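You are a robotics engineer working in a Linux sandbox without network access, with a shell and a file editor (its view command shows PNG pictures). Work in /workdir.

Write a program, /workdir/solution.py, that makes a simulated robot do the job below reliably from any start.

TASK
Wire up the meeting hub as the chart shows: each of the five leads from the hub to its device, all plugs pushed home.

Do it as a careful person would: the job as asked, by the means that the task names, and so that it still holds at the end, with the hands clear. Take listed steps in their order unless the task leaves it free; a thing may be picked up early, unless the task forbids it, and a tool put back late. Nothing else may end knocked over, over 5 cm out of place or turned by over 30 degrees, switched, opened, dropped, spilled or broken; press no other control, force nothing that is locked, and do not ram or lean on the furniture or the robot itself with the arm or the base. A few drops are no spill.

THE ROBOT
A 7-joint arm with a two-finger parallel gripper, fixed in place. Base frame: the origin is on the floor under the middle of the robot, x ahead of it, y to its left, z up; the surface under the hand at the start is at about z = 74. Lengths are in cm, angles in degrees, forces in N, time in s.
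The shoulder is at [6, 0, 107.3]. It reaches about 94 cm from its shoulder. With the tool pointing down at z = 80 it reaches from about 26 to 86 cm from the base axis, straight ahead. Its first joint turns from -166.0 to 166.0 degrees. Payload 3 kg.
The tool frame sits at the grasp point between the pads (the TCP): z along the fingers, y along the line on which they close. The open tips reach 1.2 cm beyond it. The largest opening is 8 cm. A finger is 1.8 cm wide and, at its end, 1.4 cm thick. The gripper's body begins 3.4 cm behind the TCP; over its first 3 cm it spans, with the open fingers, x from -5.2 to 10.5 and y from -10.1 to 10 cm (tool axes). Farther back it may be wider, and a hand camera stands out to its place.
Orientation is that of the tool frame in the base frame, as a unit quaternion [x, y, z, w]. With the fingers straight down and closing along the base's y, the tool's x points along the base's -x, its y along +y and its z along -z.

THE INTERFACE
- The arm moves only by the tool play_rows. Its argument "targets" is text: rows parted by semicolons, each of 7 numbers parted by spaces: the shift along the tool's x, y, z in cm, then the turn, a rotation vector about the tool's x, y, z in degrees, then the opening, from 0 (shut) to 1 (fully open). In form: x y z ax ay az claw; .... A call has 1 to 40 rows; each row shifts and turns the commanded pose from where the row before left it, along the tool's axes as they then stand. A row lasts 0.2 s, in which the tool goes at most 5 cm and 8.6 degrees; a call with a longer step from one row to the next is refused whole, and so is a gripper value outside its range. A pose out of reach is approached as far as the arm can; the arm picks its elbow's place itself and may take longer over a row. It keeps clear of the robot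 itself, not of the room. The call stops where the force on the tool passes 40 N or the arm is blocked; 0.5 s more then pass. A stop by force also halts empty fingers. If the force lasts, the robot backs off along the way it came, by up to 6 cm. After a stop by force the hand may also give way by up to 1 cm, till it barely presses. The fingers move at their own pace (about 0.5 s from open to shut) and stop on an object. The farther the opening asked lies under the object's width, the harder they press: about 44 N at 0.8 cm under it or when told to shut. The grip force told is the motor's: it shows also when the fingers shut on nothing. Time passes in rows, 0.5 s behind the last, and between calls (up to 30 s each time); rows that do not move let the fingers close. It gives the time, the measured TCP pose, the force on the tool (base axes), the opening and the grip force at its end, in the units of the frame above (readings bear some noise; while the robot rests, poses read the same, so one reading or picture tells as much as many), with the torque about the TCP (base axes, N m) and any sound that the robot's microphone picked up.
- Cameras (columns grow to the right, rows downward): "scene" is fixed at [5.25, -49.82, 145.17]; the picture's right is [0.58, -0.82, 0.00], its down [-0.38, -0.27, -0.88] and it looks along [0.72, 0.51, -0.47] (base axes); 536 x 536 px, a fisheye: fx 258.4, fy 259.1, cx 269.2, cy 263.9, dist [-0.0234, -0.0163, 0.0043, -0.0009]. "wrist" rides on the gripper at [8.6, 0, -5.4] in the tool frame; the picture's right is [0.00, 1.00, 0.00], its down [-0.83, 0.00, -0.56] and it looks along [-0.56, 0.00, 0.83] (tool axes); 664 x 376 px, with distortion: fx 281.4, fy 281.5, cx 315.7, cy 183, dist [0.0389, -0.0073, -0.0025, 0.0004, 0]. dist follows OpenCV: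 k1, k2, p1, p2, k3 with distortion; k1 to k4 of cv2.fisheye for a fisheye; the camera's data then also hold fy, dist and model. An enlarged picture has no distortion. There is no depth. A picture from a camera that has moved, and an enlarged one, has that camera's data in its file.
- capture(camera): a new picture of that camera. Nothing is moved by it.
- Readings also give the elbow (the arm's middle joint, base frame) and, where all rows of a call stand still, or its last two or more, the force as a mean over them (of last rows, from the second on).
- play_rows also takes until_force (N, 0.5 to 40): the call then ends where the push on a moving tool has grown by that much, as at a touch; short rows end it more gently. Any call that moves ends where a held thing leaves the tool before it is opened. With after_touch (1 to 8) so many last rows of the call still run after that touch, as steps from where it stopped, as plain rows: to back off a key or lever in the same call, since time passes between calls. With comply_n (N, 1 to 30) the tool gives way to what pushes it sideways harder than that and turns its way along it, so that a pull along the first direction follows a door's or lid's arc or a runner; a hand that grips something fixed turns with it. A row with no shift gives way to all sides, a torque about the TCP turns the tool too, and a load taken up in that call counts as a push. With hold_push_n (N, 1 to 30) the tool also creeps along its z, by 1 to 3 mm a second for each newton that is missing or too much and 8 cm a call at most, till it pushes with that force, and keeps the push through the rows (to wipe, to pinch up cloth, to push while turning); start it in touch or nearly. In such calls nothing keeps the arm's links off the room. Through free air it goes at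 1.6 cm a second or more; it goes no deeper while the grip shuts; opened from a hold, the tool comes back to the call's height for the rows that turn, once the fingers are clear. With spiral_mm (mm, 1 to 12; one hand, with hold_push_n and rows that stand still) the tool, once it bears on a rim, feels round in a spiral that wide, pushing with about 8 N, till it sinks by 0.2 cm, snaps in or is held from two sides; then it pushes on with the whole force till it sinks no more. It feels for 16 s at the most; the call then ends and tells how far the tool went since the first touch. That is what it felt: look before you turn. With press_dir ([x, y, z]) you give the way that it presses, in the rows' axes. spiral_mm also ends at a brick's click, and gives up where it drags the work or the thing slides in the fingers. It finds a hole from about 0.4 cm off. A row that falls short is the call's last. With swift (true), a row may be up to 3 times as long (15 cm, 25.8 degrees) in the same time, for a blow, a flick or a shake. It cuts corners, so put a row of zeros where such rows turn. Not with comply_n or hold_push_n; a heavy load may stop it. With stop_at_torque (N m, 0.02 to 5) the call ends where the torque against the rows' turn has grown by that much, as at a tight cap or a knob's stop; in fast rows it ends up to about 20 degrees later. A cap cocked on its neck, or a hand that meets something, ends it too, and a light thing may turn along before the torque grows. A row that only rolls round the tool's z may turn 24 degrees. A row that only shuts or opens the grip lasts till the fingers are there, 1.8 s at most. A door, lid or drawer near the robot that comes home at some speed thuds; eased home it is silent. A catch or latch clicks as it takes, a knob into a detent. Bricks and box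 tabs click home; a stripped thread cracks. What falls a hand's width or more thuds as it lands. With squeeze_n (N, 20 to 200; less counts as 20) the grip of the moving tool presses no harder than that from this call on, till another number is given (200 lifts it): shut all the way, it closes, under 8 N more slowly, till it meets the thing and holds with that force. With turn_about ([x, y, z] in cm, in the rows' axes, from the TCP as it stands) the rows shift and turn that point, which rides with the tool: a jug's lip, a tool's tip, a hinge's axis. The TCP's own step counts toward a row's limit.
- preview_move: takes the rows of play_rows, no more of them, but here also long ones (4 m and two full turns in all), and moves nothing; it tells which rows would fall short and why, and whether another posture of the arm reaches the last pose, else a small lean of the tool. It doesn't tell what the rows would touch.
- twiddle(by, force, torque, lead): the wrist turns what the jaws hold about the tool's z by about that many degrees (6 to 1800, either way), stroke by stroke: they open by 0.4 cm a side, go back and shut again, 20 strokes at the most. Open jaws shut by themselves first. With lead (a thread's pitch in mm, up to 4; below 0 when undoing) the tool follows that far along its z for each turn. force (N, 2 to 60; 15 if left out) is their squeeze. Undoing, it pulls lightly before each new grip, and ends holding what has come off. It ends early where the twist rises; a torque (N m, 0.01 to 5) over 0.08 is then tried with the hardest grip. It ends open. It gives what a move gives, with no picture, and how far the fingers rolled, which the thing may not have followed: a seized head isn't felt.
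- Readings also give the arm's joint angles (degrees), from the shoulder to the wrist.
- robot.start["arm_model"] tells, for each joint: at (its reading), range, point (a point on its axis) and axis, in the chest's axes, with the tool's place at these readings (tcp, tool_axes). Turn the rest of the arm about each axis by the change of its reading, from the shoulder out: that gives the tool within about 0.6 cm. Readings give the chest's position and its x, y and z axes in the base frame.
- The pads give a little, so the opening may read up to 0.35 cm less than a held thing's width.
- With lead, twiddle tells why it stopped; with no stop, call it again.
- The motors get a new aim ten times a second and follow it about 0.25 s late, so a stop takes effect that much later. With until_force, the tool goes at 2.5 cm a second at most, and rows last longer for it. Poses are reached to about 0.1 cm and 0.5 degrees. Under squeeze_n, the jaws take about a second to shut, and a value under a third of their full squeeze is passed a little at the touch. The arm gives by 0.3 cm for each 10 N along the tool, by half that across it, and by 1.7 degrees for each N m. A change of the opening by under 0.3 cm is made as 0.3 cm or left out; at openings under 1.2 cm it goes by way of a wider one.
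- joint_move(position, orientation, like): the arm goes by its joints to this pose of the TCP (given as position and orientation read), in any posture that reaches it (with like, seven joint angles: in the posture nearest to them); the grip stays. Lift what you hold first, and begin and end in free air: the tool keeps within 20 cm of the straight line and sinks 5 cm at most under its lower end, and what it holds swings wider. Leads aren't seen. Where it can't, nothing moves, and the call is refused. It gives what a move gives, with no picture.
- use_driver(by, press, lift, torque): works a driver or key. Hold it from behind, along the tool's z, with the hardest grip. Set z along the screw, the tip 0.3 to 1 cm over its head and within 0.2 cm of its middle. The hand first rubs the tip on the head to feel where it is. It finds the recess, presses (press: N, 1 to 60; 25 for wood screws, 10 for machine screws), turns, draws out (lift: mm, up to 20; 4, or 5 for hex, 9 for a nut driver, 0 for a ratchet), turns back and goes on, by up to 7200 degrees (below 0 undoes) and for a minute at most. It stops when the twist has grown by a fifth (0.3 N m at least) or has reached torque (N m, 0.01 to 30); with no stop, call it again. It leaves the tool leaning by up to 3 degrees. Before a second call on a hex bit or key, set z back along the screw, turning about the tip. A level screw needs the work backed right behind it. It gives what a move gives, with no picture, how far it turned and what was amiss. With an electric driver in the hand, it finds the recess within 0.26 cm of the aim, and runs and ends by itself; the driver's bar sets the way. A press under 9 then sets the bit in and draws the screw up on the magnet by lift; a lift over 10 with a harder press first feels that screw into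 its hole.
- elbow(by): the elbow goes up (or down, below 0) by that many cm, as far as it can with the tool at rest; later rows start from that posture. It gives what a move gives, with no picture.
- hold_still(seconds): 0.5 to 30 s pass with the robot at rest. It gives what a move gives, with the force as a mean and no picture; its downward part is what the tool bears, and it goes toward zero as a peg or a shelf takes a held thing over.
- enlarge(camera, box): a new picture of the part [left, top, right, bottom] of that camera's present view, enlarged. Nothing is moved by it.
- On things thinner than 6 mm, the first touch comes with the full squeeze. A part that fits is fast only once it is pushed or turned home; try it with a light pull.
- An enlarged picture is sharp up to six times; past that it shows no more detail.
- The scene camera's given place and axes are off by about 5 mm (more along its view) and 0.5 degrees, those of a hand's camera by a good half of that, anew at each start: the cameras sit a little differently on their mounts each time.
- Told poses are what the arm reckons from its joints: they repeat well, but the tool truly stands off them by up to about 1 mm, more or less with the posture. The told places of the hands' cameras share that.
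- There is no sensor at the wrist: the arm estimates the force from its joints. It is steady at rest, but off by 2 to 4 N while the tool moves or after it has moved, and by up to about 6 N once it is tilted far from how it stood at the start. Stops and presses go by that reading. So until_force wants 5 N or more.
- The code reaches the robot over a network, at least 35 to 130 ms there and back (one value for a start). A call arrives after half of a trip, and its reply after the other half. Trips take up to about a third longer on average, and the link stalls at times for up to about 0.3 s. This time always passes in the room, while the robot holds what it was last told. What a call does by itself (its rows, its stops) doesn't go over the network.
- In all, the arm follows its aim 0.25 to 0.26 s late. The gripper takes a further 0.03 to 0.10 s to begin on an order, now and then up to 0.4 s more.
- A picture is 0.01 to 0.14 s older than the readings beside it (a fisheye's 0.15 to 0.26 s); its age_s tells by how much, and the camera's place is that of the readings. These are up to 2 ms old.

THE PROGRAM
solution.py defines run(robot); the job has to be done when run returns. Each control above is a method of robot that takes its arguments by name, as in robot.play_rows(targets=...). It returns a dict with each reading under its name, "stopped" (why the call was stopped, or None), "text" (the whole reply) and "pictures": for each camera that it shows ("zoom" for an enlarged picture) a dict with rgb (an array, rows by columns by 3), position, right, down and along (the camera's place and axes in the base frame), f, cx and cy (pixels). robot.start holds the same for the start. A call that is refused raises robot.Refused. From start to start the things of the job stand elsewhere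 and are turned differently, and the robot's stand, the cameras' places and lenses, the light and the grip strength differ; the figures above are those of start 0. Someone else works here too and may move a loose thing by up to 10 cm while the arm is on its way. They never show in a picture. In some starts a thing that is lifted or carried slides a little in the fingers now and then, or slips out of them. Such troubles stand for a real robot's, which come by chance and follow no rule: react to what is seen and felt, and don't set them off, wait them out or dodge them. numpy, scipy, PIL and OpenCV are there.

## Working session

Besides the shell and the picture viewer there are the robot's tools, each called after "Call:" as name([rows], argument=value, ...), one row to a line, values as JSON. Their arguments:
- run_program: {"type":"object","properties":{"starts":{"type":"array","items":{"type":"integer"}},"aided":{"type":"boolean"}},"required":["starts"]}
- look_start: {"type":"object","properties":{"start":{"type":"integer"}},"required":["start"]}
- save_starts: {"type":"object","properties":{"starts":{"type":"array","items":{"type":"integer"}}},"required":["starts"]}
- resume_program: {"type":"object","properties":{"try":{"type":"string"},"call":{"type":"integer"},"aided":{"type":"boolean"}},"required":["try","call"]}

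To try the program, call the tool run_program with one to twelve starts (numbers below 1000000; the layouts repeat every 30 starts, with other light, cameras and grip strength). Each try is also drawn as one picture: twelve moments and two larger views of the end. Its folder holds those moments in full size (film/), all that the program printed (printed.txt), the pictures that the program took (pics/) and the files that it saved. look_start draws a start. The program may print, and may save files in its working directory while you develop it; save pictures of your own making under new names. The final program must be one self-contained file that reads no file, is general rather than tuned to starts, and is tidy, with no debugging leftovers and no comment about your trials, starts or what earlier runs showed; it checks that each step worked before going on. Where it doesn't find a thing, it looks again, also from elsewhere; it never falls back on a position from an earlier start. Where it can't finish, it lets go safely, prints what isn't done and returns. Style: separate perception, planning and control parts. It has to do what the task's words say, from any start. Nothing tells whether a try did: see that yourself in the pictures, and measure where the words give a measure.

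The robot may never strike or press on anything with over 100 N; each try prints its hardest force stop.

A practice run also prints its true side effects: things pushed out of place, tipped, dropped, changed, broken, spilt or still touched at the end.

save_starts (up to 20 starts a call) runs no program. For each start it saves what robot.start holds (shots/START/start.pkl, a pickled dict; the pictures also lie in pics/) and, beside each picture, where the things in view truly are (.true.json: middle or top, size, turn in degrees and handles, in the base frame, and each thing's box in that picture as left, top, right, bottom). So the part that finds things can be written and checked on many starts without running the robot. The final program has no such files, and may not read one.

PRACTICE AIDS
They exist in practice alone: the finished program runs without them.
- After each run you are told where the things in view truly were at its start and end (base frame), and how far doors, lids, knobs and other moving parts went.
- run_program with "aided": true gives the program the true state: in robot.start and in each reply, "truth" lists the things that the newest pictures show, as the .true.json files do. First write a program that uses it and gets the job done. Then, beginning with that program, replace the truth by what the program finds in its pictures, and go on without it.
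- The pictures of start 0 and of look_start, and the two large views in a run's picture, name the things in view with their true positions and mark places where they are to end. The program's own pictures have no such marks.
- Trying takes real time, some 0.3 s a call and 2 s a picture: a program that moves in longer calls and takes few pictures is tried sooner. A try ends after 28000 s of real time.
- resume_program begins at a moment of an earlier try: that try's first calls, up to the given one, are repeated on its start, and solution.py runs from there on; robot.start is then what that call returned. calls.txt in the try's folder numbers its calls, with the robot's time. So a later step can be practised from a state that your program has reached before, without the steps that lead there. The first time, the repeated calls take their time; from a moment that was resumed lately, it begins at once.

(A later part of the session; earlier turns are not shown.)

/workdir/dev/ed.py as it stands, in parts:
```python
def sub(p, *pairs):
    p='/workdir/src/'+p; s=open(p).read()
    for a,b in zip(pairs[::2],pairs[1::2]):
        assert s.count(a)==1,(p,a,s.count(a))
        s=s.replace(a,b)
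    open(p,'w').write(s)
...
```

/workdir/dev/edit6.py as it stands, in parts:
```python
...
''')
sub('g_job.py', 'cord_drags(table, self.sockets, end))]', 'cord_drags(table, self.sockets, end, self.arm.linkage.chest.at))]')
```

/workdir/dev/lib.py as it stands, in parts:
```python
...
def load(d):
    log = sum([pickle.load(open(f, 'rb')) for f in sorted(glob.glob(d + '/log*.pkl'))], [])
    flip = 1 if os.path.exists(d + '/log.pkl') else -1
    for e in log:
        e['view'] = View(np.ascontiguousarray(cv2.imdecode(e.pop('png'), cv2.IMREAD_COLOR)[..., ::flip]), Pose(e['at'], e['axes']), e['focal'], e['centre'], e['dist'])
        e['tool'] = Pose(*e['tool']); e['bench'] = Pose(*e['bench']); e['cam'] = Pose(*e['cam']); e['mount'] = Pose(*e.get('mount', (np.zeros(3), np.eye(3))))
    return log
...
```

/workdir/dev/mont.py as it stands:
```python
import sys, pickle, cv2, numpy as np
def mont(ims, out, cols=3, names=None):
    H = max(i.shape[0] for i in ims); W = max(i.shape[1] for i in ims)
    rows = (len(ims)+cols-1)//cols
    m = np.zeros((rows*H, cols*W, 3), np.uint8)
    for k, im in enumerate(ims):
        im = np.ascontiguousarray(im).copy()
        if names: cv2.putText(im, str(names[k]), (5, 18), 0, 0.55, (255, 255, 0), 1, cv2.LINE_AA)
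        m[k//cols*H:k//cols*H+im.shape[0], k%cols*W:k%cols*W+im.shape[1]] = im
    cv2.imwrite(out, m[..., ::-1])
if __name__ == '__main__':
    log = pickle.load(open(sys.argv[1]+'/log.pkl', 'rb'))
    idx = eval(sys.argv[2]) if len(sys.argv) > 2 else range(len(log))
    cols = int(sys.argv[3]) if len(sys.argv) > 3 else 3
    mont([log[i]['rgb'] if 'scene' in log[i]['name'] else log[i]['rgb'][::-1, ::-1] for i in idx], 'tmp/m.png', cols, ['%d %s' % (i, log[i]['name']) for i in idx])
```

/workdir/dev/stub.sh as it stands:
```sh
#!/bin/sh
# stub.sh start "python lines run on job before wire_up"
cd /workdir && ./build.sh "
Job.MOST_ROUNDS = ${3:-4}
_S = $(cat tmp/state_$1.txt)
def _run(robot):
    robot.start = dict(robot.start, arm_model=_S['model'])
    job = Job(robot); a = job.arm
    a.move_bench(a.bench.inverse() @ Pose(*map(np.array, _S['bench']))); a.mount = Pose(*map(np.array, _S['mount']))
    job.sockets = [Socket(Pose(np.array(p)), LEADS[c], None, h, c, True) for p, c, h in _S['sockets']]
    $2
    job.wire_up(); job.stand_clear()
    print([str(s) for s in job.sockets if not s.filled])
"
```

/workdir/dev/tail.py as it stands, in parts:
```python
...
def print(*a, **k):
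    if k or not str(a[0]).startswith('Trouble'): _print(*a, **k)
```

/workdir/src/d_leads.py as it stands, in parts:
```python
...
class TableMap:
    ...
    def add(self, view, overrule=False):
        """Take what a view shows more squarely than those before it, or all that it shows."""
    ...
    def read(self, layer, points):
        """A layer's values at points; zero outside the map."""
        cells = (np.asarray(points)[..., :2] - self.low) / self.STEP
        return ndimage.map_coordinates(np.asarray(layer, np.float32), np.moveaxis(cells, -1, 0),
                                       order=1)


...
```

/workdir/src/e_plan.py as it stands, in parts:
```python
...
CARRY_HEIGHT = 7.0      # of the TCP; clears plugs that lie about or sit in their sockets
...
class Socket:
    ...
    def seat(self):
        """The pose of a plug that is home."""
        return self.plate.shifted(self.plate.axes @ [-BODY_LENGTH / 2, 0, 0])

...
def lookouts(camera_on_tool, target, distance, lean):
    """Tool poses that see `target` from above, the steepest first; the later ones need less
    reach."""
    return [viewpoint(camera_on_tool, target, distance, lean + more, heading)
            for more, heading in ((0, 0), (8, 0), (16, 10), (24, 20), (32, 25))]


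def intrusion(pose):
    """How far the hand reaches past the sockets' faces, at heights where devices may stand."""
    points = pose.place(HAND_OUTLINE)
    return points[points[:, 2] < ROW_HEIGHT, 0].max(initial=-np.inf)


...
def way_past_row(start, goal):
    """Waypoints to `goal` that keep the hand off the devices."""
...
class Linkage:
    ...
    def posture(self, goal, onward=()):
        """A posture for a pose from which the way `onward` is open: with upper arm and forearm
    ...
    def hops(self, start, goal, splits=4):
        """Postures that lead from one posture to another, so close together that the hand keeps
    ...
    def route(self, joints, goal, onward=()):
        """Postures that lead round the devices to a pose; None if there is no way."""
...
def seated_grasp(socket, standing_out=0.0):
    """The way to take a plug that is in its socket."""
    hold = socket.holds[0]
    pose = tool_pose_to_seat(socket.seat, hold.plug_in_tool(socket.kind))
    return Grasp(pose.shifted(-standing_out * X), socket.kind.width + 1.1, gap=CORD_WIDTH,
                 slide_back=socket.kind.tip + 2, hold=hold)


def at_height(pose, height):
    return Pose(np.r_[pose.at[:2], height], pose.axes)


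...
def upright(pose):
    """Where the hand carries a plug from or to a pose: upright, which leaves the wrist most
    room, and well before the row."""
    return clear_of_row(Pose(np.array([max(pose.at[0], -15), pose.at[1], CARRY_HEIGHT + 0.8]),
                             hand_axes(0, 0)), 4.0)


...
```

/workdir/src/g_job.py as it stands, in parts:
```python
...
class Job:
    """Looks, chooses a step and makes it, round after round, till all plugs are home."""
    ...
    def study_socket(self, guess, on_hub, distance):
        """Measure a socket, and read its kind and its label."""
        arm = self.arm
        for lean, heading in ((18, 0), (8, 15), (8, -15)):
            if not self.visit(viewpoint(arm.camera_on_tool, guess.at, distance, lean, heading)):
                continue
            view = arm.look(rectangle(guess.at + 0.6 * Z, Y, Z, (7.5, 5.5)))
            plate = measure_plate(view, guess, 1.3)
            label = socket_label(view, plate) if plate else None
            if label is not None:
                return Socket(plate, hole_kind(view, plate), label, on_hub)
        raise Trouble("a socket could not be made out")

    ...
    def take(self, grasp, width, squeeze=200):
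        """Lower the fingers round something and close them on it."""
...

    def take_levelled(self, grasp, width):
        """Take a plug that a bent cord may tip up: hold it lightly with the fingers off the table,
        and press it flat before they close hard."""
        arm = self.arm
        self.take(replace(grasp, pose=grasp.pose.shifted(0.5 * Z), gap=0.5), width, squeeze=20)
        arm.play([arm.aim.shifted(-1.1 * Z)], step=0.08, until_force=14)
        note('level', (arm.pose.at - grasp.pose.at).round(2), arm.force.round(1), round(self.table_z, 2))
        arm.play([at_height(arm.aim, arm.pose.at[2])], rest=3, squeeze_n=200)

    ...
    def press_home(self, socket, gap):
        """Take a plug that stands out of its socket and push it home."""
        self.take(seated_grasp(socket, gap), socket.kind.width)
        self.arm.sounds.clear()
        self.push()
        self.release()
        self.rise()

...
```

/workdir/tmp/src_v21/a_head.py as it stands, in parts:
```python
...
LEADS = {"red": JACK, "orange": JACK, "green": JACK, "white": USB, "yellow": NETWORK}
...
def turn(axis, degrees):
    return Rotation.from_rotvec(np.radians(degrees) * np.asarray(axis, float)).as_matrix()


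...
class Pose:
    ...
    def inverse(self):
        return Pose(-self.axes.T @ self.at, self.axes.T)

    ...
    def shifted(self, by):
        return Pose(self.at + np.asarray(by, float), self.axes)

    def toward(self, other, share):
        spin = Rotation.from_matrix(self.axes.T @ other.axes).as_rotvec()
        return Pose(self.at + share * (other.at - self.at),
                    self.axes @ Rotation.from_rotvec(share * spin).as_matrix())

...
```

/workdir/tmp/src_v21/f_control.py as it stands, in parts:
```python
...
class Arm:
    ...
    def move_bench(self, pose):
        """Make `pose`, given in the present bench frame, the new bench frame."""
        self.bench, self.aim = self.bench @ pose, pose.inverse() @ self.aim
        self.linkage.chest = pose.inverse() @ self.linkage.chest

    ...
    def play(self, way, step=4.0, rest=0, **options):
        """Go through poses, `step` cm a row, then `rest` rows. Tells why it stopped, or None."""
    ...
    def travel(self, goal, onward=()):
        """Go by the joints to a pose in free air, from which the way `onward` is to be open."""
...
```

```bash
cd /workdir; cut -c1-220 runs/027_start3019/notes.txt
```

```text
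[11 1326s] tangle r<g- g<r- o<y- | gH 4.3
[13 1328s] END the green lead at the hub [-12.4  28.    0.6] -22 1101111111
[13 1328s] step drag_clear 8.8 5.8 open 1.5 gap 0.0 back 0 None [-23.8  28.7   1.2] [-25.1  43.1   1.2] 0
[18 1341s] grip 0.3 [0.05 0.01 0.01] [ 1.7 -0.4  1.9] [42.5, 21.0, -0.3, 155.8, 0.1, 3.4, 99.0]
[33 1366s] tangle o<y- | gH -0.5
[38 1374s] END the green lead at the hub [-17.2  31.7   0.6] -71 1101111111
[38 1374s] step plug_in 0.3 0.3 open 2.8 gap 0.0 back 1 Hold(lean=15, setback=2.1, cost=0.0) [-17.4  32.3   1.4] None 0
[43 1388s] grip 1.17 [ 0.04 -0.05 -0.06] [-0.3 -0.9  3.3] [90.0, 35.2, -39.8, 138.7, 23.3, 24.0, 103.0]
[44 1392s] level [0.04 0.   0.  ] [ 0.  -1.   1.9] -0.05
[55 1411s] plate [ 0.01  0.06 -0.04] [35.8, 18.1, -16.5, 149.4, -2.3, -0.8, 22.8]
[55 1411s] fit 0.58
[55 1411s] held [-0.03 -0.06  0.03] [ 0.5  0.9 -0.5] 1.11
[58 1418s] in [-0.83 -0.06  0.08] [ 1.3 -0.2  1.2] [] [19.3, 26.3, -8.7, 144.3, -4.2, -6.0, 16.0]
[59 1420s] push -2.8 [-8.3 -1.2  5. ] []
[60 1421s] push -2.52 [-13.5  -1.8   4.3] []
[61 1422s] push -2.42 [-20.8  -3.4   7.8] []
[62 1424s] push -2.25 [-23.7  -3.9   5.8] []
[63 1425s] push -2.0 [-22.6  -3.5   5. ] ['heard: snap']
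[72 1437s] seated green [-0.    0.03  0.02] 0.89 [ 0. 21.  0.]
[74 1440s] seated red [0.02 0.07 0.  ] 0.89 [ 0.  42.3  0. ]
[76 1441s] seated green [0.04 0.06 0.01] 0.91 [ 0.  19.8  0. ]
[78 1442s] seated red [-0.04  0.09  0.01] 0.89 [ 0.  40.4  0. ]
[80 1444s] seated orange [0.04 0.02 0.05] 0.9 [ 0.  41.7  0. ]
[82 1445s] seated white [-0.1   0.12  0.01] 0.51 [7.6 7.7 7.5]
[84 1447s] seated white [-0.09  0.04 -0.  ] 0.46 [7.2 7.4 7.3]
[86 1449s] seated yellow [ 0.02 -0.05  0.05] 0.91 [ 0.  35.1  0. ]
[88 1451s] seated orange [-0.32  0.05  0.04] 0.91 [ 0.  41.6  0. ]
[88 1451s] TROUBLE a place is out of reach
[101 1468s] tangle r<g+ w<r+-+ w<o-+ o<y- w<g+-+ y<w+ | wH -1.9
[103 1471s] END the white lead at the hub [-3.8 19.9  0.5] -11 1111101111
[103 1471s] step plug_in 0.3 0.3 open 3.3 gap 0.0 back 1 Hold(lean=15, setback=2.4, cost=0.3) [-4.7 20.1  1.4] None 0
[112 1487s] grip 1.59 [0.06 0.02 0.  ] [-1.1 -0.7  0.7] [40.4, 32.0, -17.4, 140.4, 0.1, -2.9, 37.9]
[120 1502s] plate [ 0.02  0.02 -0.04] [5.7, 15.3, -2.9, 154.1, 3.6, -4.4, -0.5]
[120 1502s] fit 0.49
[120 1502s] held [-0.04 -0.01 -0.26] [-0.2 -3.6 -0.6] 1.59
[123 1510s] in [-0.06  0.01 -0.05] [-2.8 -1.2  0.2] [] [-7.0, 24.8, 1.9, 142.4, 2.0, 1.3, -7.0]
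[124 1512s] push -1.97 [-9.4  0.3  3.2] []
[125 1513s] push -1.84 [-15.9  -1.3   3.4] []
[126 1514s] push -1.58 [-20.6   0.5   3.6] []
[127 1515s] push -1.57 [-27.1   1.6   5.8] []
[128 1516s] push -1.56 [-31.1   1.    7.3] []
[133 1533s] wall 355 cpu 13
```

```bash
cd /workdir/dev; sed -n '/^4[1-6] /p' ../runs/027_start3019/replies.txt | cut -c1-420; python - <<'E'
from lib import *
import ast
S=ast.literal_eval(open('/workdir/tmp/state_3019.txt').read())
st=pickle.load(open('/workdir/shots/3019/start.pkl','rb'))
class R: start=st
j=Job(R); a=j.arm
a.move_bench(a.bench.inverse() @ Pose(*map(np.array, S['bench'])))
socks=[Socket(Pose(np.array(p)), LEADS[c], None, h, c, True) for p, c, h in S['sockets']]
for s in socks:
    lo=lookouts(a.camera_on_tool, s.seat.at + [9, 0, 0], 33, -16)
    jo=next(p for p in map(a.linkage.posture,lo) if p is not None)
    for gap in (0,0.32):
        g=seated_grasp(s,gap); top=at_height(g.pose,CARRY_HEIGHT)
        print(s, gap, 'intr %.2f'%intrusion(g.pose), a.linkage.posture(top) is not None, a.linkage.posture(top,[g.pose]) is not None, a.linkage.posture(top,[g.pose,*g.onward]) is not None, a.linkage.route(jo,top,[g.pose,*g.onward]) is not None)
E
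```

```text
41 play_rows {'until_force': 7} 11 | t: 1385.4 | position: [40.68, 29.07, 76.27] | wrist_force: [-0.4, -1.8, 3.7] | gripper_width: 2.7 | grip_force: 0.0 | joint angles: [90.7, 34.6, -40.6, 139.0, 22.9, 24.4, 103.3] | joints allow a turn about the tool's z of: [40.0, -360.0]
42 play_rows {'until_force': 7} 3 | t: 1386.7 | position: [40.71, 29.03, 75.87] | wrist_force: [-0.4, -0.8, 3.3] | gripper_width: 2.7 | grip_force: 0.0 | joint angles: [90.0, 35.2, -39.8, 138.7, 23.3, 24.0, 103.0] | joints allow a turn about the tool's z of: [40.0, -360.0]
43 play_rows {'squeeze_n': 20} 3 | t: 1388.5 | position: [40.71, 29.04, 75.88] | wrist_force: [-0.3, -0.9, 3.3] | mean force: [-0.39, -0.87, 3.27] | gripper_width: 1.17 | grip_force: 16.9 | joint angles: [90.0, 35.2, -39.8, 138.7, 23.3, 24.0, 103.0] | joints allow a turn about the tool's z of: [40.0, -360.0]
44 play_rows {'until_force': 14} 14 | t: 1391.5 | position: [40.71, 29.09, 75.44] | wrist_force: [0.0, -1.0, 1.9] | gripper_width: 1.17 | grip_force: 17.5 | joint angles: [88.9, 35.6, -38.7, 138.5, 24.1, 23.3, 102.5] | joints allow a turn about the tool's z of: [40.0, -360.0] | stopped in row 12: the force on the tool changed by as much as was asked; the commanded pose now lies on the row's line, as far along as the 
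45 play_rows {'squeeze_n': 200} 4 | t: 1392.9 | position: [40.67, 29.06, 75.44] | wrist_force: [-0.2, -1.5, 1.3] | mean force: [-0.03, -1.25, 1.73] | gripper_width: 1.11 | grip_force: 39.0 | joint angles: [88.9, 35.5, -38.7, 138.6, 24.1, 23.2, 102.5] | joints allow a turn about the tool's z of: [40.0, -360.0]
46 play_rows {'until_force': 8} 8 | t: 1396.5 | position: [40.16, 30.43, 80.98] | wrist_force: [-0.4, -1.2, 1.4] | gripper_width: 1.11 | grip_force: 38.8 | joint angles: [101.1, 29.8, -51.0, 139.8, 20.6, 30.9, 105.1] | joints allow a turn about the tool's z of: [40.0, -350.0]
the green lead at its device 0 intr -0.41 True True True True
the green lead at its device 0.32 intr -0.73 True True True True
the red lead at its device 0 intr -0.42 True True True True
the red lead at its device 0.32 intr -0.74 True True True True
the green lead at the hub 0 intr 1.71 True True True True
the green lead at the hub 0.32 intr 1.39 True True True True
the red lead at the hub 0 intr 1.69 True True True True
the red lead at the hub 0.32 intr 1.37 True True True True
the orange lead at the hub 0 intr 1.76 True True True True
the orange lead at the hub 0.32 intr 1.44 True True True True
the white lead at the hub 0 intr 1.78 True True True True
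the white lead at the hub 0.32 intr 1.46 True True True True
the yellow lead at the hub 0 intr 1.71 True True True True
the yellow lead at the hub 0.32 intr 1.39 True True True True
the orange lead at its device 0 intr -0.41 True True True True
the orange lead at its device 0.32 intr -0.73 True True True False
the white lead at its device 0 intr -0.44 True True True True
the white lead at its device 0.32 intr -0.76 True True True True
the yellow lead at its device 0 intr -0.41 True True True True
the yellow lead at its device 0.32 intr -0.73 True True True True
```

```bash
cd /workdir/dev; ls ../runs/027_start3019/pics | grep png | tr '\n' ' ' | cut -c1-1500; head -3 ../runs/027_start3019/calls.txt; tail -3 ../runs/027_start3019/calls.txt
```

```text
834_wrist.png 837_wrist.png 839_wrist.png 841_wrist.png 843_wrist.png 845_wrist.png 847_zoom.png 860_wrist.png 862_wrist.png 864_wrist.png 866_wrist.png 868_wrist.png 873_zoom.png 887_zoom.png 889_zoom.png 890_zoom.png 908_zoom.png 910_zoom.png 912_zoom.png 914_zoom.png 916_zoom.png 918_zoom.png 920_zoom.png 922_zoom.png 924_zoom.png 929_wrist.png 931_wrist.png 933_wrist.png 935_wrist.png 937_wrist.png 939_zoom.png 953_zoom.png 955_zoom.png 956_zoom.png 
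1 1.3 s joint_move
2 1.4 s enlarge
3 1.5 s enlarge
904 1522.4 s play_rows
905 1523.9 s play_rows
906 1532.7 s play_rows
```

```bash
cd /workdir/dev; python - <<'E'
import cv2
from mont import mont
ims=[];names=[]
for n in '847_zoom 873_zoom 887_zoom 889_zoom 924_zoom 929_wrist 931_wrist 933_wrist'.split():
    im=cv2.imread('/workdir/runs/027_start3019/pics/%s.png'%n)[::-1,::-1,::-1]; k=420/max(im.shape[:2]); ims.append(cv2.resize(im,None,fx=k,fy=k,interpolation=cv2.INTER_AREA)); names.append(n)
mont(ims,'/workdir/tmp/m.png',4,names)
E
```

```text
(no output)
```

View /workdir/tmp/m.png

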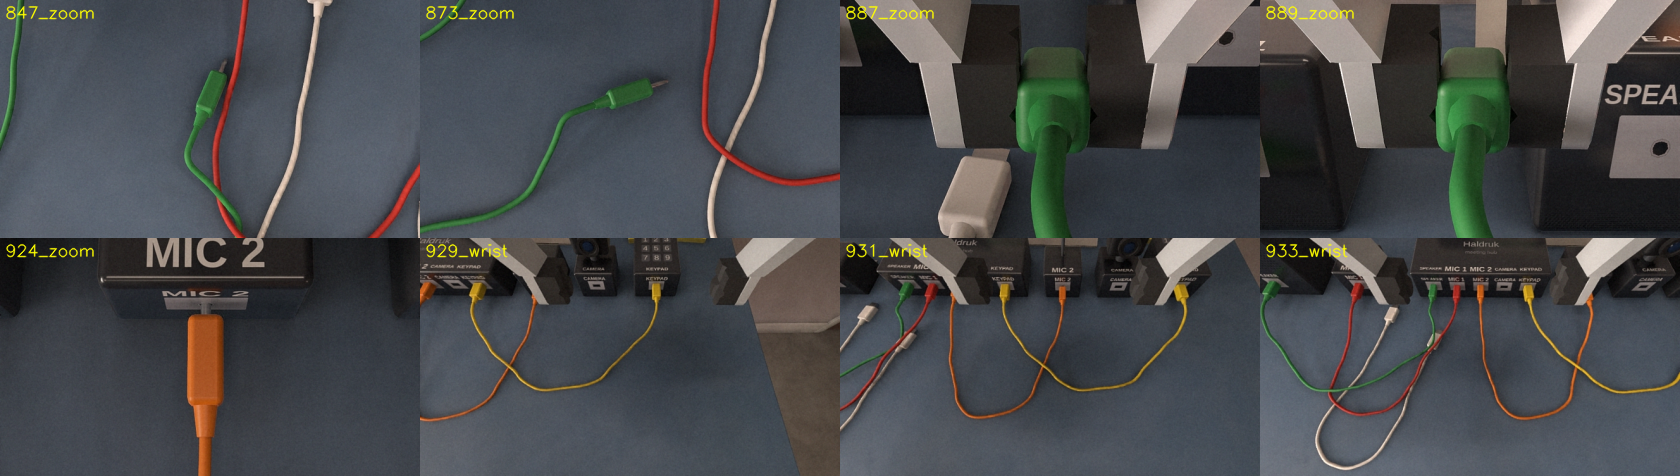

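```bash
cd /workdir/dev; cat > r1.py <<'E'
from lib import *
import ast
S=ast.literal_eval(open('/workdir/tmp/state_3019.txt').read())
st=pickle.load(open('/workdir/shots/3019/start.pkl','rb'))
class R: start=st
j=Job(R); a=j.arm; L=a.linkage
a.move_bench(a.bench.inverse() @ Pose(*map(np.array, S['bench'])))
socks=[Socket(Pose(np.array(p)), LEADS[c], None, h, c, True) for p, c, h in S['sockets']]
np.set_printoptions(precision=1,suppress=True,linewidth=200)
if __name__=='__main__':
    s=socks[7]
    lo=lookouts(a.camera_on_tool, s.seat.at + [9, 0, 0], 33, -16)
    jo=next(p for p in map(L.posture,lo) if p is not None)
    for gap in (0,0.32,0.6):
        g=seated_grasp(s,gap); top=at_height(g.pose,CARRY_HEIGHT); cur=jo
        print('gap',gap,jo, L.pose(jo).at)
        for pose in way_past_row(L.pose(jo),top):
            p=L.posture(pose,[g.pose,*g.onward] if pose is top else ())
            h=None if p is None else L.hops(cur,p)
            print(' ',pose.at,p,h and len(h)); 
            if p is None: break
            if h is None:
                sh=np.linspace(0,1,13); curve=[L.pose(cur+k*(p-cur)) for k in sh]; line=[curve[0].toward(curve[-1],k) for k in sh]
                print(np.array(list(map(room_round,curve))),np.array(list(map(room_round,line))))
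            cur=p
E
timeout 200 python r1.py
```

```text
gap 0 [-17.4  15.3  -1.3 107.2  -5.   72.7 -16.6] [  0.7 -16.3  25.7]
  [ -5.7 -16.3  25.7] [-20.2   5.6  -0.6 120.7  -6.   68.9 -17.9] 1
  [ -9.2 -16.4   7. ] [  -7.4   19.4  -11.2  139.1  113.8   12.8 -128.7] 3
  [ -2.8 -16.4   7. ] [-53.3  29.3  25.5 143.7 -10.9 -14.7 -22.2] 5
gap 0.32 [-17.4  15.3  -1.3 107.2  -5.   72.7 -16.6] [  0.7 -16.3  25.7]
  [ -5.5 -16.3  25.7] [-20.2   5.8  -0.6 120.4  -6.   68.9 -17.9] 1
  [ -9.4 -16.4   7. ] [  -7.3   19.2  -11.4  139.3  114.1   12.9 -129. ] 3
  [ -3.2 -16.4   7. ] [-53.7  29.1  25.6 144.2 -11.2 -15.  -22.1] None
[ 1.3  0.7  0.1 -0.3 -0.6 -0.9 -1.1 -1.1 -1.1 -0.8 -0.4  0.3  0.7] [1.3 1.3 1.3 1.3 1.3 1.3 1.3 1.3 1.3 1.3 1.3 1.3 0.7]
gap 0.6 [-17.4  15.3  -1.3 107.2  -5.   72.7 -16.6] [  0.7 -16.3  25.7]
  [ -5.4 -16.3  25.7] [-20.1   5.9  -0.6 120.2  -5.9  69.  -17.9] 1
  [ -9.6 -16.4   7. ] [  -7.3   19.1  -11.5  139.6  114.3   12.9 -129.3] 3
  [ -3.4 -16.4   7. ] [-54.1  29.   25.7 144.7 -11.5 -15.2 -22. ] None
[ 1.3  0.7  0.1 -0.3 -0.7 -0.9 -1.1 -1.2 -1.1 -0.8 -0.4  0.3  1. ] [1.3 1.3 1.3 1.3 1.3 1.3 1.3 1.3 1.3 1.3 1.3 1.3 1. ]
```

```bash
cd /workdir/dev; grep -h "] bench" ../runs/02[012]_*/notes.txt | sed 's/.*bench//' | awk '{gsub(/[\[\]]/," "); print $1,$2,$3,$4}' | sort -n | tr '\n' ';'; cat > r2.py <<'E'
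from r1 import *
from multiprocessing import Pool
chest0=L.chest
def f(arg):
    dx,dy,dh=arg
    L.chest=Pose(np.array([dx,dy,0.]),turn(Z,dh)).inverse()@chest0; out=[]
    for s in socks:
        lo=lookouts(a.camera_on_tool, s.seat.at + [9, 0, 0], 33, -16)
        jo=next(p for p in map(L.posture,lo) if p is not None); w=''
        for gap in (0.35,0.8):
            g=seated_grasp(s,gap); top=at_height(g.pose,CARRY_HEIGHT); on=[g.pose,*g.onward]
            r=L.route(jo,upright(top))
            w+='-d'[L.route(jo,top,on) is not None]+'-u'[r is not None and L.route(r[-1],top,on) is not None]
        out.append(w)
    return arg,out
with Pool(4) as p:
    for r in p.imap(f,[(0,0,0),(-2,0,0),(2,0,0),(-2,4,0),(0,6,2),(-1,-3,-2),(4,3,0),(-3,0,0)]): print(*r)
E
nproc; timeout 560 python r2.py
```

```text
39.64 49.55 74.17 45.09;39.69 49.38 73.95 44.92;39.74 49.45 74.06 45.0;43.2 52.98 74.11 45.06;43.2 53.04 74.04 45.04;43.21 53.06 74.09 44.99;43.21 53.06 74.09 45.01;43.23 53.05 74. 45.07;43.23 53.07 74.08 45.05;43.27 53.09 73.99 45.05;50.24 53.01 74.14 45.07;50.27 52.97 74.12 44.99;50.3 45.95 74.03 45.04;50.31 45.91 73.98 45.02;50.31 53.03 74.06 45.0;50.33 52.99 74.04 45.0;50.35 53.06 74.12 44.99;50.38 52.94 74.16 44.92;58.03 11.93 74.15 0.01;58.07 -3.1 74.12 -0.0;58.1 6.85 74.02 -0.05;62.97 11.9 74.08 -0.0;62.99 11.88 74.1 -0.0;63.05 16.87 74. 0.01;63.06 16.8 73.95 -0.08;63.06 16.97 74.09 0.02;63.07 11.81 74.14 -0.05;67.99 1.79 73.86 -0.05;68.03 1.87 74.09 0.01;68.04 1.95 73.99 0.0;68.05 1.73 74.18 -0.19;68.05 1.97 74.1 -0.01;68.06 1.87 74.07 -0.03;68.08 16.96 73.99 0.01;73.04 11.91 74.15 -0.01;73.14 11.88 74.14 -0.0;2
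(0, 0, 0) ['dudu', 'dudu', 'dudu', 'dudu', 'dudu', 'dudu', 'dudu', '-u-u', 'dudu', 'dudu']
(-2, 0, 0) ['dudu', 'dudu', 'dudu', 'dudu', 'dudu', 'dudu', 'dudu', '-u-u', 'dudu', 'dudu']
(2, 0, 0) ['dudu', 'dudu', 'dudu', 'dudu', 'dudu', 'dudu', 'dudu', 'dudu', 'dudu', 'dudu']
(-2, 4, 0) ['dudu', 'dudu', 'dudu', 'dudu', 'dudu', 'dudu', 'dudu', 'dudu', 'du-u', 'dudu']
(0, 6, 2) ['dudu', 'dudu', 'dudu', 'dudu', 'dudu', 'dudu', 'dudu', 'dudu', 'du-u', 'dudu']
(-1, -3, -2) ['dudu', 'dudu', 'dudu', 'dudu', 'dudu', 'dudu', 'dudu', '-u-u', 'dudu', 'dudu']
(4, 3, 0) ['dudu', 'dudu', 'dudu', 'dudu', 'dudu', 'dudu', 'dudu', 'dudu', 'dudu', 'dudu']
(-3, 0, 0) ['dudu', 'dudu', 'dudu', 'dudu', 'dudu', 'dudu', 'dudu', '-u-u', 'dudu', 'dudu']
```

```bash
cd /workdir; python - <<'E'
import sys; sys.path.insert(0,'/workdir/dev')
from ed import *
sub('g_job.py',
'''        self.take(seated_grasp(socket, gap), socket.kind.width)
''','''        socket.filled, grasp = False, seated_grasp(socket, gap)
        self.doubtful.add(socket)
        self.arm.travel(upright(grasp.pose))
        self.take(grasp, socket.kind.width)
''')
E
dev/stub.sh 3019 "s = job.sockets[2]; s.filled = False; job.askew.update(job.sockets)" 9
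```

```text
(no output)
```

Call:
resume_program(try="025_start3019", call=773)

```text
start 3019: the program ran to its end; ended at 1965 s after 389 calls; force stops 0; side effects: none; picture: runs/028_start3019/film.png
truly, at the start (base frame, cm): green lead middle [36.5, 25.5, 74.3]; green plug middle [51.4, 22.9, 74.6], turned -121.0 degrees; green plug middle [45.8, 13.4, 74.6], turned -120.0 degrees; red lead middle [44.3, 28.4, 74.5]; red plug middle [60.2, 28.5, 74.6], turned -60.0 degrees; orange lead middle [42.1, -10.8, 74.3]; orange plug middle [55.5, -3.7, 74.6], turned -84.0 degrees; orange plug middle [56.7, -14.7, 74.6], turned -84.0 degrees; white lead middle [40.3, 14.9, 74.2]; white plug middle [54.8, 17.6, 74.5], turned -102.0 degrees; white plug middle [53.0, 6.7, 74.5], turned -101.0 degrees; yellow lead middle [40.1, -29.9, 74.3]; yellow plug middle [55.2, -28.6, 74.6], turned -106.0 degrees; yellow plug middle [52.1, -39.1, 74.6], turned -106.0 degrees
truly, at the end (base frame, cm): green lead middle [45.1, 21.9, 75.2]; green plug middle [56.9, 37.5, 77.2], turned -90.0 degrees; green plug middle [56.9, 8.8, 77.2], turned -90.0 degrees; red lead middle [43.6, 15.5, 75.2]; red plug middle [56.9, 22.5, 77.2], turned -90.0 degrees; red plug middle [56.8, 4.4, 77.2], turned -90.0 degrees; orange lead middle [43.4, -9.2, 75.2]; orange plug middle [56.9, 0.0, 77.2], turned -90.0 degrees; orange plug middle [56.9, -19.5, 77.2], turned -90.0 degrees; white lead middle [44.2, -16.5, 75.6]; white plug middle [56.6, -4.4, 77.3], turned -90.0 degrees; white plug middle [56.6, -30.0, 77.2], turned -91.0 degrees; yellow lead middle [45.1, -25.1, 75.3]; yellow plug middle [56.8, -8.9, 77.2], turned -88.0 degrees; yellow plug middle [56.8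, -41.2, 77.2], turned -91.0 degrees; wiring chart middle [83.3, -6.8, 87.3], turned -92.0 degrees
[]
```

```bash
cd /workdir; grep -v -E "seated|plate" runs/028_start3019/notes.txt | cut -c1-170; grep "seated orange" runs/028_start3019/notes.txt
```

```text
[11 1326s] tangle r<g- g<r- o<y- | gH 4.3
[13 1329s] END the green lead at the hub [-12.4  28.    0.6] -22 1101111111
[13 1329s] step drag_clear 8.7 5.7 open 1.5 gap 0.0 back 0 None [-23.8  28.8   1.2] [-25.1  43.1   1.2] 0
[18 1342s] grip 0.3 [ 0.02  0.   -0.02] [-0.9 -0.6  2.1] [41.0, 21.0, 0.6, 156.0, -2.7, 2.9, 101.4]
[33 1368s] tangle o<y- | gH -0.9
[38 1376s] END the green lead at the hub [-15.6  33.8   0.6] -60 1101111111
[38 1376s] step plug_in 0.0 0.0 open 2.8 gap 0.0 back 1 Hold(lean=15, setback=2.1, cost=0.0) [-15.9  34.3   1.4] None 0
[43 1390s] grip 1.17 [0.05 0.   0.  ] [ 0.2 -2.2  4.1] [80.5, 33.1, -32.4, 136.6, 9.0, 20.3, 103.0]
[44 1394s] level [ 0.03  0.08 -0.04] [-0.1 -0.7  2.3] -0.07
[54 1413s] fit 0.59
[54 1413s] held [ 0.03 -0.04  0.13] [ 0.1  4.1 -0.3] 1.11
[57 1421s] in [-0.71 -0.   -0.02] [ 0.8 -2.7 -0.1] [] [21.9, 27.7, -11.4, 145.1, -5.5, -11.2, 18.5]
[58 1422s] push -2.69 [-7.8 -4.3  2.8] []
[59 1423s] push -2.49 [-14.7  -3.8   4.8] []
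[60 1424s] push -2.37 [-20.4  -3.    6.5] []
[61 1426s] push -1.97 [-19.  -1.   6.] ['heard: snap']
[98 1472s] grip 1.11 [-0.03  0.02 -0.05] [-1.9 -1.1  2.1] [-51.8, 34.5, 24.8, 142.7, -4.3, -18.7, -29.5]
[99 1473s] push -3.2 [-16.    0.6   5.2] []
[100 1474s] push -2.95 [-18.5   0.2   5.2] []
[101 1475s] push -2.82 [-21.8   0.6   6.3] ['heard: snap']
[132 1515s] tangle r<g+ w<r+-- r<w- o<y- w<g+- | wD 3.6 wH 4.9
[134 1519s] END the white lead at its device [-8.9 11.2  0.5] -18 1111101101
[134 1519s] step unplug 16.0 0.0 open 2.3 gap 0.5 back 3 Hold(lean=15, setback=2.1, cost=0.0) [-2.1 11.9  4. ] None 0
[142 1532s] grip 1.11 [ 0.01  0.05 -0.05] [-0.3 -0.1  1.1] [18.2, 26.8, -7.2, 142.4, -0.1, -3.6, 12.5]
[170 1574s] tangle r<g+ w<r+- o<y- w<g+ | wD 5.0 wH 17.4 gH 20.9
[173 1579s] END the white lead at its device [-8.8 11.2  0.5] -16 1101101101
[173 1579s] step move_plug 5.8 2.8 open 2.4 gap 0.5 back 1 Hold(lean=0, setback=0.6, cost=0.3) [-8.  10.9  1.6] None 0
[179 1591s] grip 1.59 [ 0.08 -0.05 -0.01] [ 1.7 -1.8  4.5] [10.2, 24.8, -0.3, 144.6, -0.9, 10.5, 26.6]
[199 1624s] tangle r<g+ w<r+- r<w- o<y- w<g+ | wD -0.2 gH 15.9 wH 17.4
[202 1631s] END the white lead at its device [-13.4   6.5   0.5] -23 1101101101
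[202 1631s] step plug_in 0.0 0.0 open 3.3 gap 0.0 back 1 Hold(lean=28, setback=2.85, cost=0.0) [-14.7   7.    1.5] None 0
[211 1651s] grip 1.65 [-0.02  0.   -0.02] [-0.6 -2.5  2.2] [83.7, 46.3, -49.9, 146.2, 145.4, 13.1, -75.2]
[212 1654s] level [-0.13  0.05 -0.01] [-1.3 -0.7  2. ] -0.07
[228 1691s] fit 0.47
[228 1691s] held [-0.1  -0.07 -0.05] [ 0.1 -1.4  0.3] 1.62
[231 1699s] in [-0.1   0.02 -0.03] [-5.6 -1.8  1.6] [] [-64.9, 38.2, 30.9, 132.1, 7.1, -6.4, -50.1]
[232 1700s] push -2.61 [-11.4   0.2   1.6] []
[233 1702s] push -2.21 [-11.5  -1.2   1.3] ['heard: snap']
[234 1703s] push -2.18 [-24.1   0.9   4.4] ['heard: snap']
[249 1721s] tangle r<g+ r<w- o<w+- o<y- g<w- y<w+ | wH 1.4 gH 10.0
[251 1724s] END the white lead at the hub [-9.8 14.1  0.5] 80 1101101111
[251 1724s] step drag_clear 8.1 5.1 open 1.5 gap 0.0 back 0 None [-11.2   7.1   1.2] [-23.    3.1   1.2] 0
[259 1739s] grip 0.3 [ 0.02 -0.02 -0.01] [-0.1 -0.8  2. ] [5.2, 22.9, 0.2, 150.8, 0.4, 6.4, -67.3]
[275 1766s] tangle r<g+ o<y- y<w+ | wH -1.5 gH 10.0
[278 1770s] END the white lead at the hub [-17.4   9.3   0.5] 58 1101101111
[278 1770s] step plug_in 0.0 0.0 open 3.3 gap 0.0 back 1 Hold(lean=15, setback=2.1, cost=0.0) [-17.8   8.8   1.4] None 0
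[285 1786s] grip 1.62 [ 0.02 -0.03 -0.05] [-0.2  0.1  0.6] [9.3, 19.6, 7.5, 151.3, 105.7, 7.9, -146.8]
[286 1788s] level [ 0.02 -0.03  0.45] [-0.2 -1.2  0.6] -0.06
[294 1801s] fit 0.41
[294 1801s] held [-0.02  0.   -0.25] [-0.2 -4.6 -0.7] 1.59
[297 1810s] in [-0.02 -0.02  0.01] [-4.   1.6  2.6] [] [-7.5, 24.0, 2.2, 141.3, 0.7, 4.6, -6.1]
[298 1811s] push -1.79 [-14.4   2.1   5. ] []
[299 1812s] push -1.62 [-18.2   1.2   5.9] []
[300 1814s] push -1.22 [-15.1   1.1   2.7] []
[301 1815s] push -1.15 [-23.1   1.7   6.9] ['heard: snap']
[316 1835s] tangle r<g+ o<w- o<y- y<w+ | gH 10.0
[318 1838s] END the green lead at the hub [-8.1 11.1  0.6] -62 1101111111
[318 1838s] step plug_in 3.6 3.6 open 3.6 gap 0.5 back 1 Hold(lean=15, setback=2.1, cost=0.0) [-8.4 11.6  1.8] None 0
[326 1852s] grip 1.14 [ 0.03 -0.05 -0.1 ] [-0.8 -0.7  2.3] [44.3, 28.9, -27.7, 149.7, -3.1, -3.8, 61.0]
[335 1864s] fit 0.57
[335 1864s] held [-0.02 -0.05  0.44] [-1.1 15.9  0.2] 1.14
[335 1864s] TROUBLE the plug is not seen to sit straight in the fingers
[355 1902s] tangle r<g+ o<w- o<y- y<w+ | gH 7.3
[358 1907s] END the green lead at the hub [-6.6 17.8  0.6] -10 1101111111
[358 1907s] step plug_in 0.0 0.0 open 2.8 gap 0.0 back 1 Hold(lean=15, setback=2.1, cost=0.0) [-7.2 17.9  1.4] None 0
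[367 1923s] grip 1.17 [ 0.07  0.02 -0.07] [-0.5 -1.1  1.7] [39.3, 29.2, -17.2, 146.5, 1.9, -6.9, 33.5]
[368 1926s] level [ 0.    0.08 -0.01] [-0.7 -0.   1.5] -0.06
[377 1936s] fit 0.42
[377 1936s] held [-0.02 -0.04  0.22] [-0.4  9.2 -0.5] 1.11
[380 1945s] in [-0.59 -0.02 -0.09] [2.8 0.8 1.2] [] [26.9, 30.5, -16.0, 146.4, -6.2, -19.8, 21.0]
[381 1946s] push -2.66 [-6.9 -0.   0.1] []
[382 1947s] push -2.49 [-13.4  -1.5   1.7] []
[383 1948s] push -2.17 [-18.1  -0.7   4.8] []
[384 1950s] push -1.94 [-19.5  -1.2   4.6] ['heard: snap']
[389 1965s] wall 974 cpu 35
[79 1449s] seated orange [0.06 0.05 0.04] 0.9 [ 0.  41.2  0. ]
[87 1455s] seated orange [-0.33  0.06  0.04] 0.91 [ 0.  41.3  0. ]
[115 1496s] seated orange [0.09 0.02 0.03] 0.9 [ 0.  41.7  0. ]
```

```bash
cd /workdir; python - <<'E'
import sys; sys.path.insert(0,'/workdir/dev')
from ed import *
sub('g_job.py',
'''    def take_levelled(self, grasp, width):''','''    def take_levelled(self, grasp, kind):''',
'''        arm = self.arm
        self.take(replace(grasp, pose=grasp.pose.shifted(0.5 * Z), gap=0.5), width, squeeze=20)
        arm.play([arm.aim.shifted(-1.1 * Z)], step=0.08, until_force=14)
''','''        arm, gap = self.arm, 0.53 * kind.height
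        self.take(replace(grasp, pose=grasp.pose.shifted(gap * Z), gap=gap), kind.width, squeeze=20)
        arm.play([arm.aim.shifted(-(gap + 0.6) * Z)], step=0.08, until_force=14)
''',
'''        arm = self.arm
        take = self.take_levelled if end.socket in self.askew and not grasp.gap else self.take
        take(grasp, end.socket.kind.width)
''','''        arm = self.arm
        if end.socket in self.askew and not grasp.gap:
            self.take_levelled(grasp, end.socket.kind)
        else:
            self.take(grasp, end.socket.kind.width)
''')
E
./build.sh "Job.MOST_ROUNDS = 28"; df -h /workdir | tail -1
```

```text
/dev/vda        252G  5.9G   76G   8% /
```

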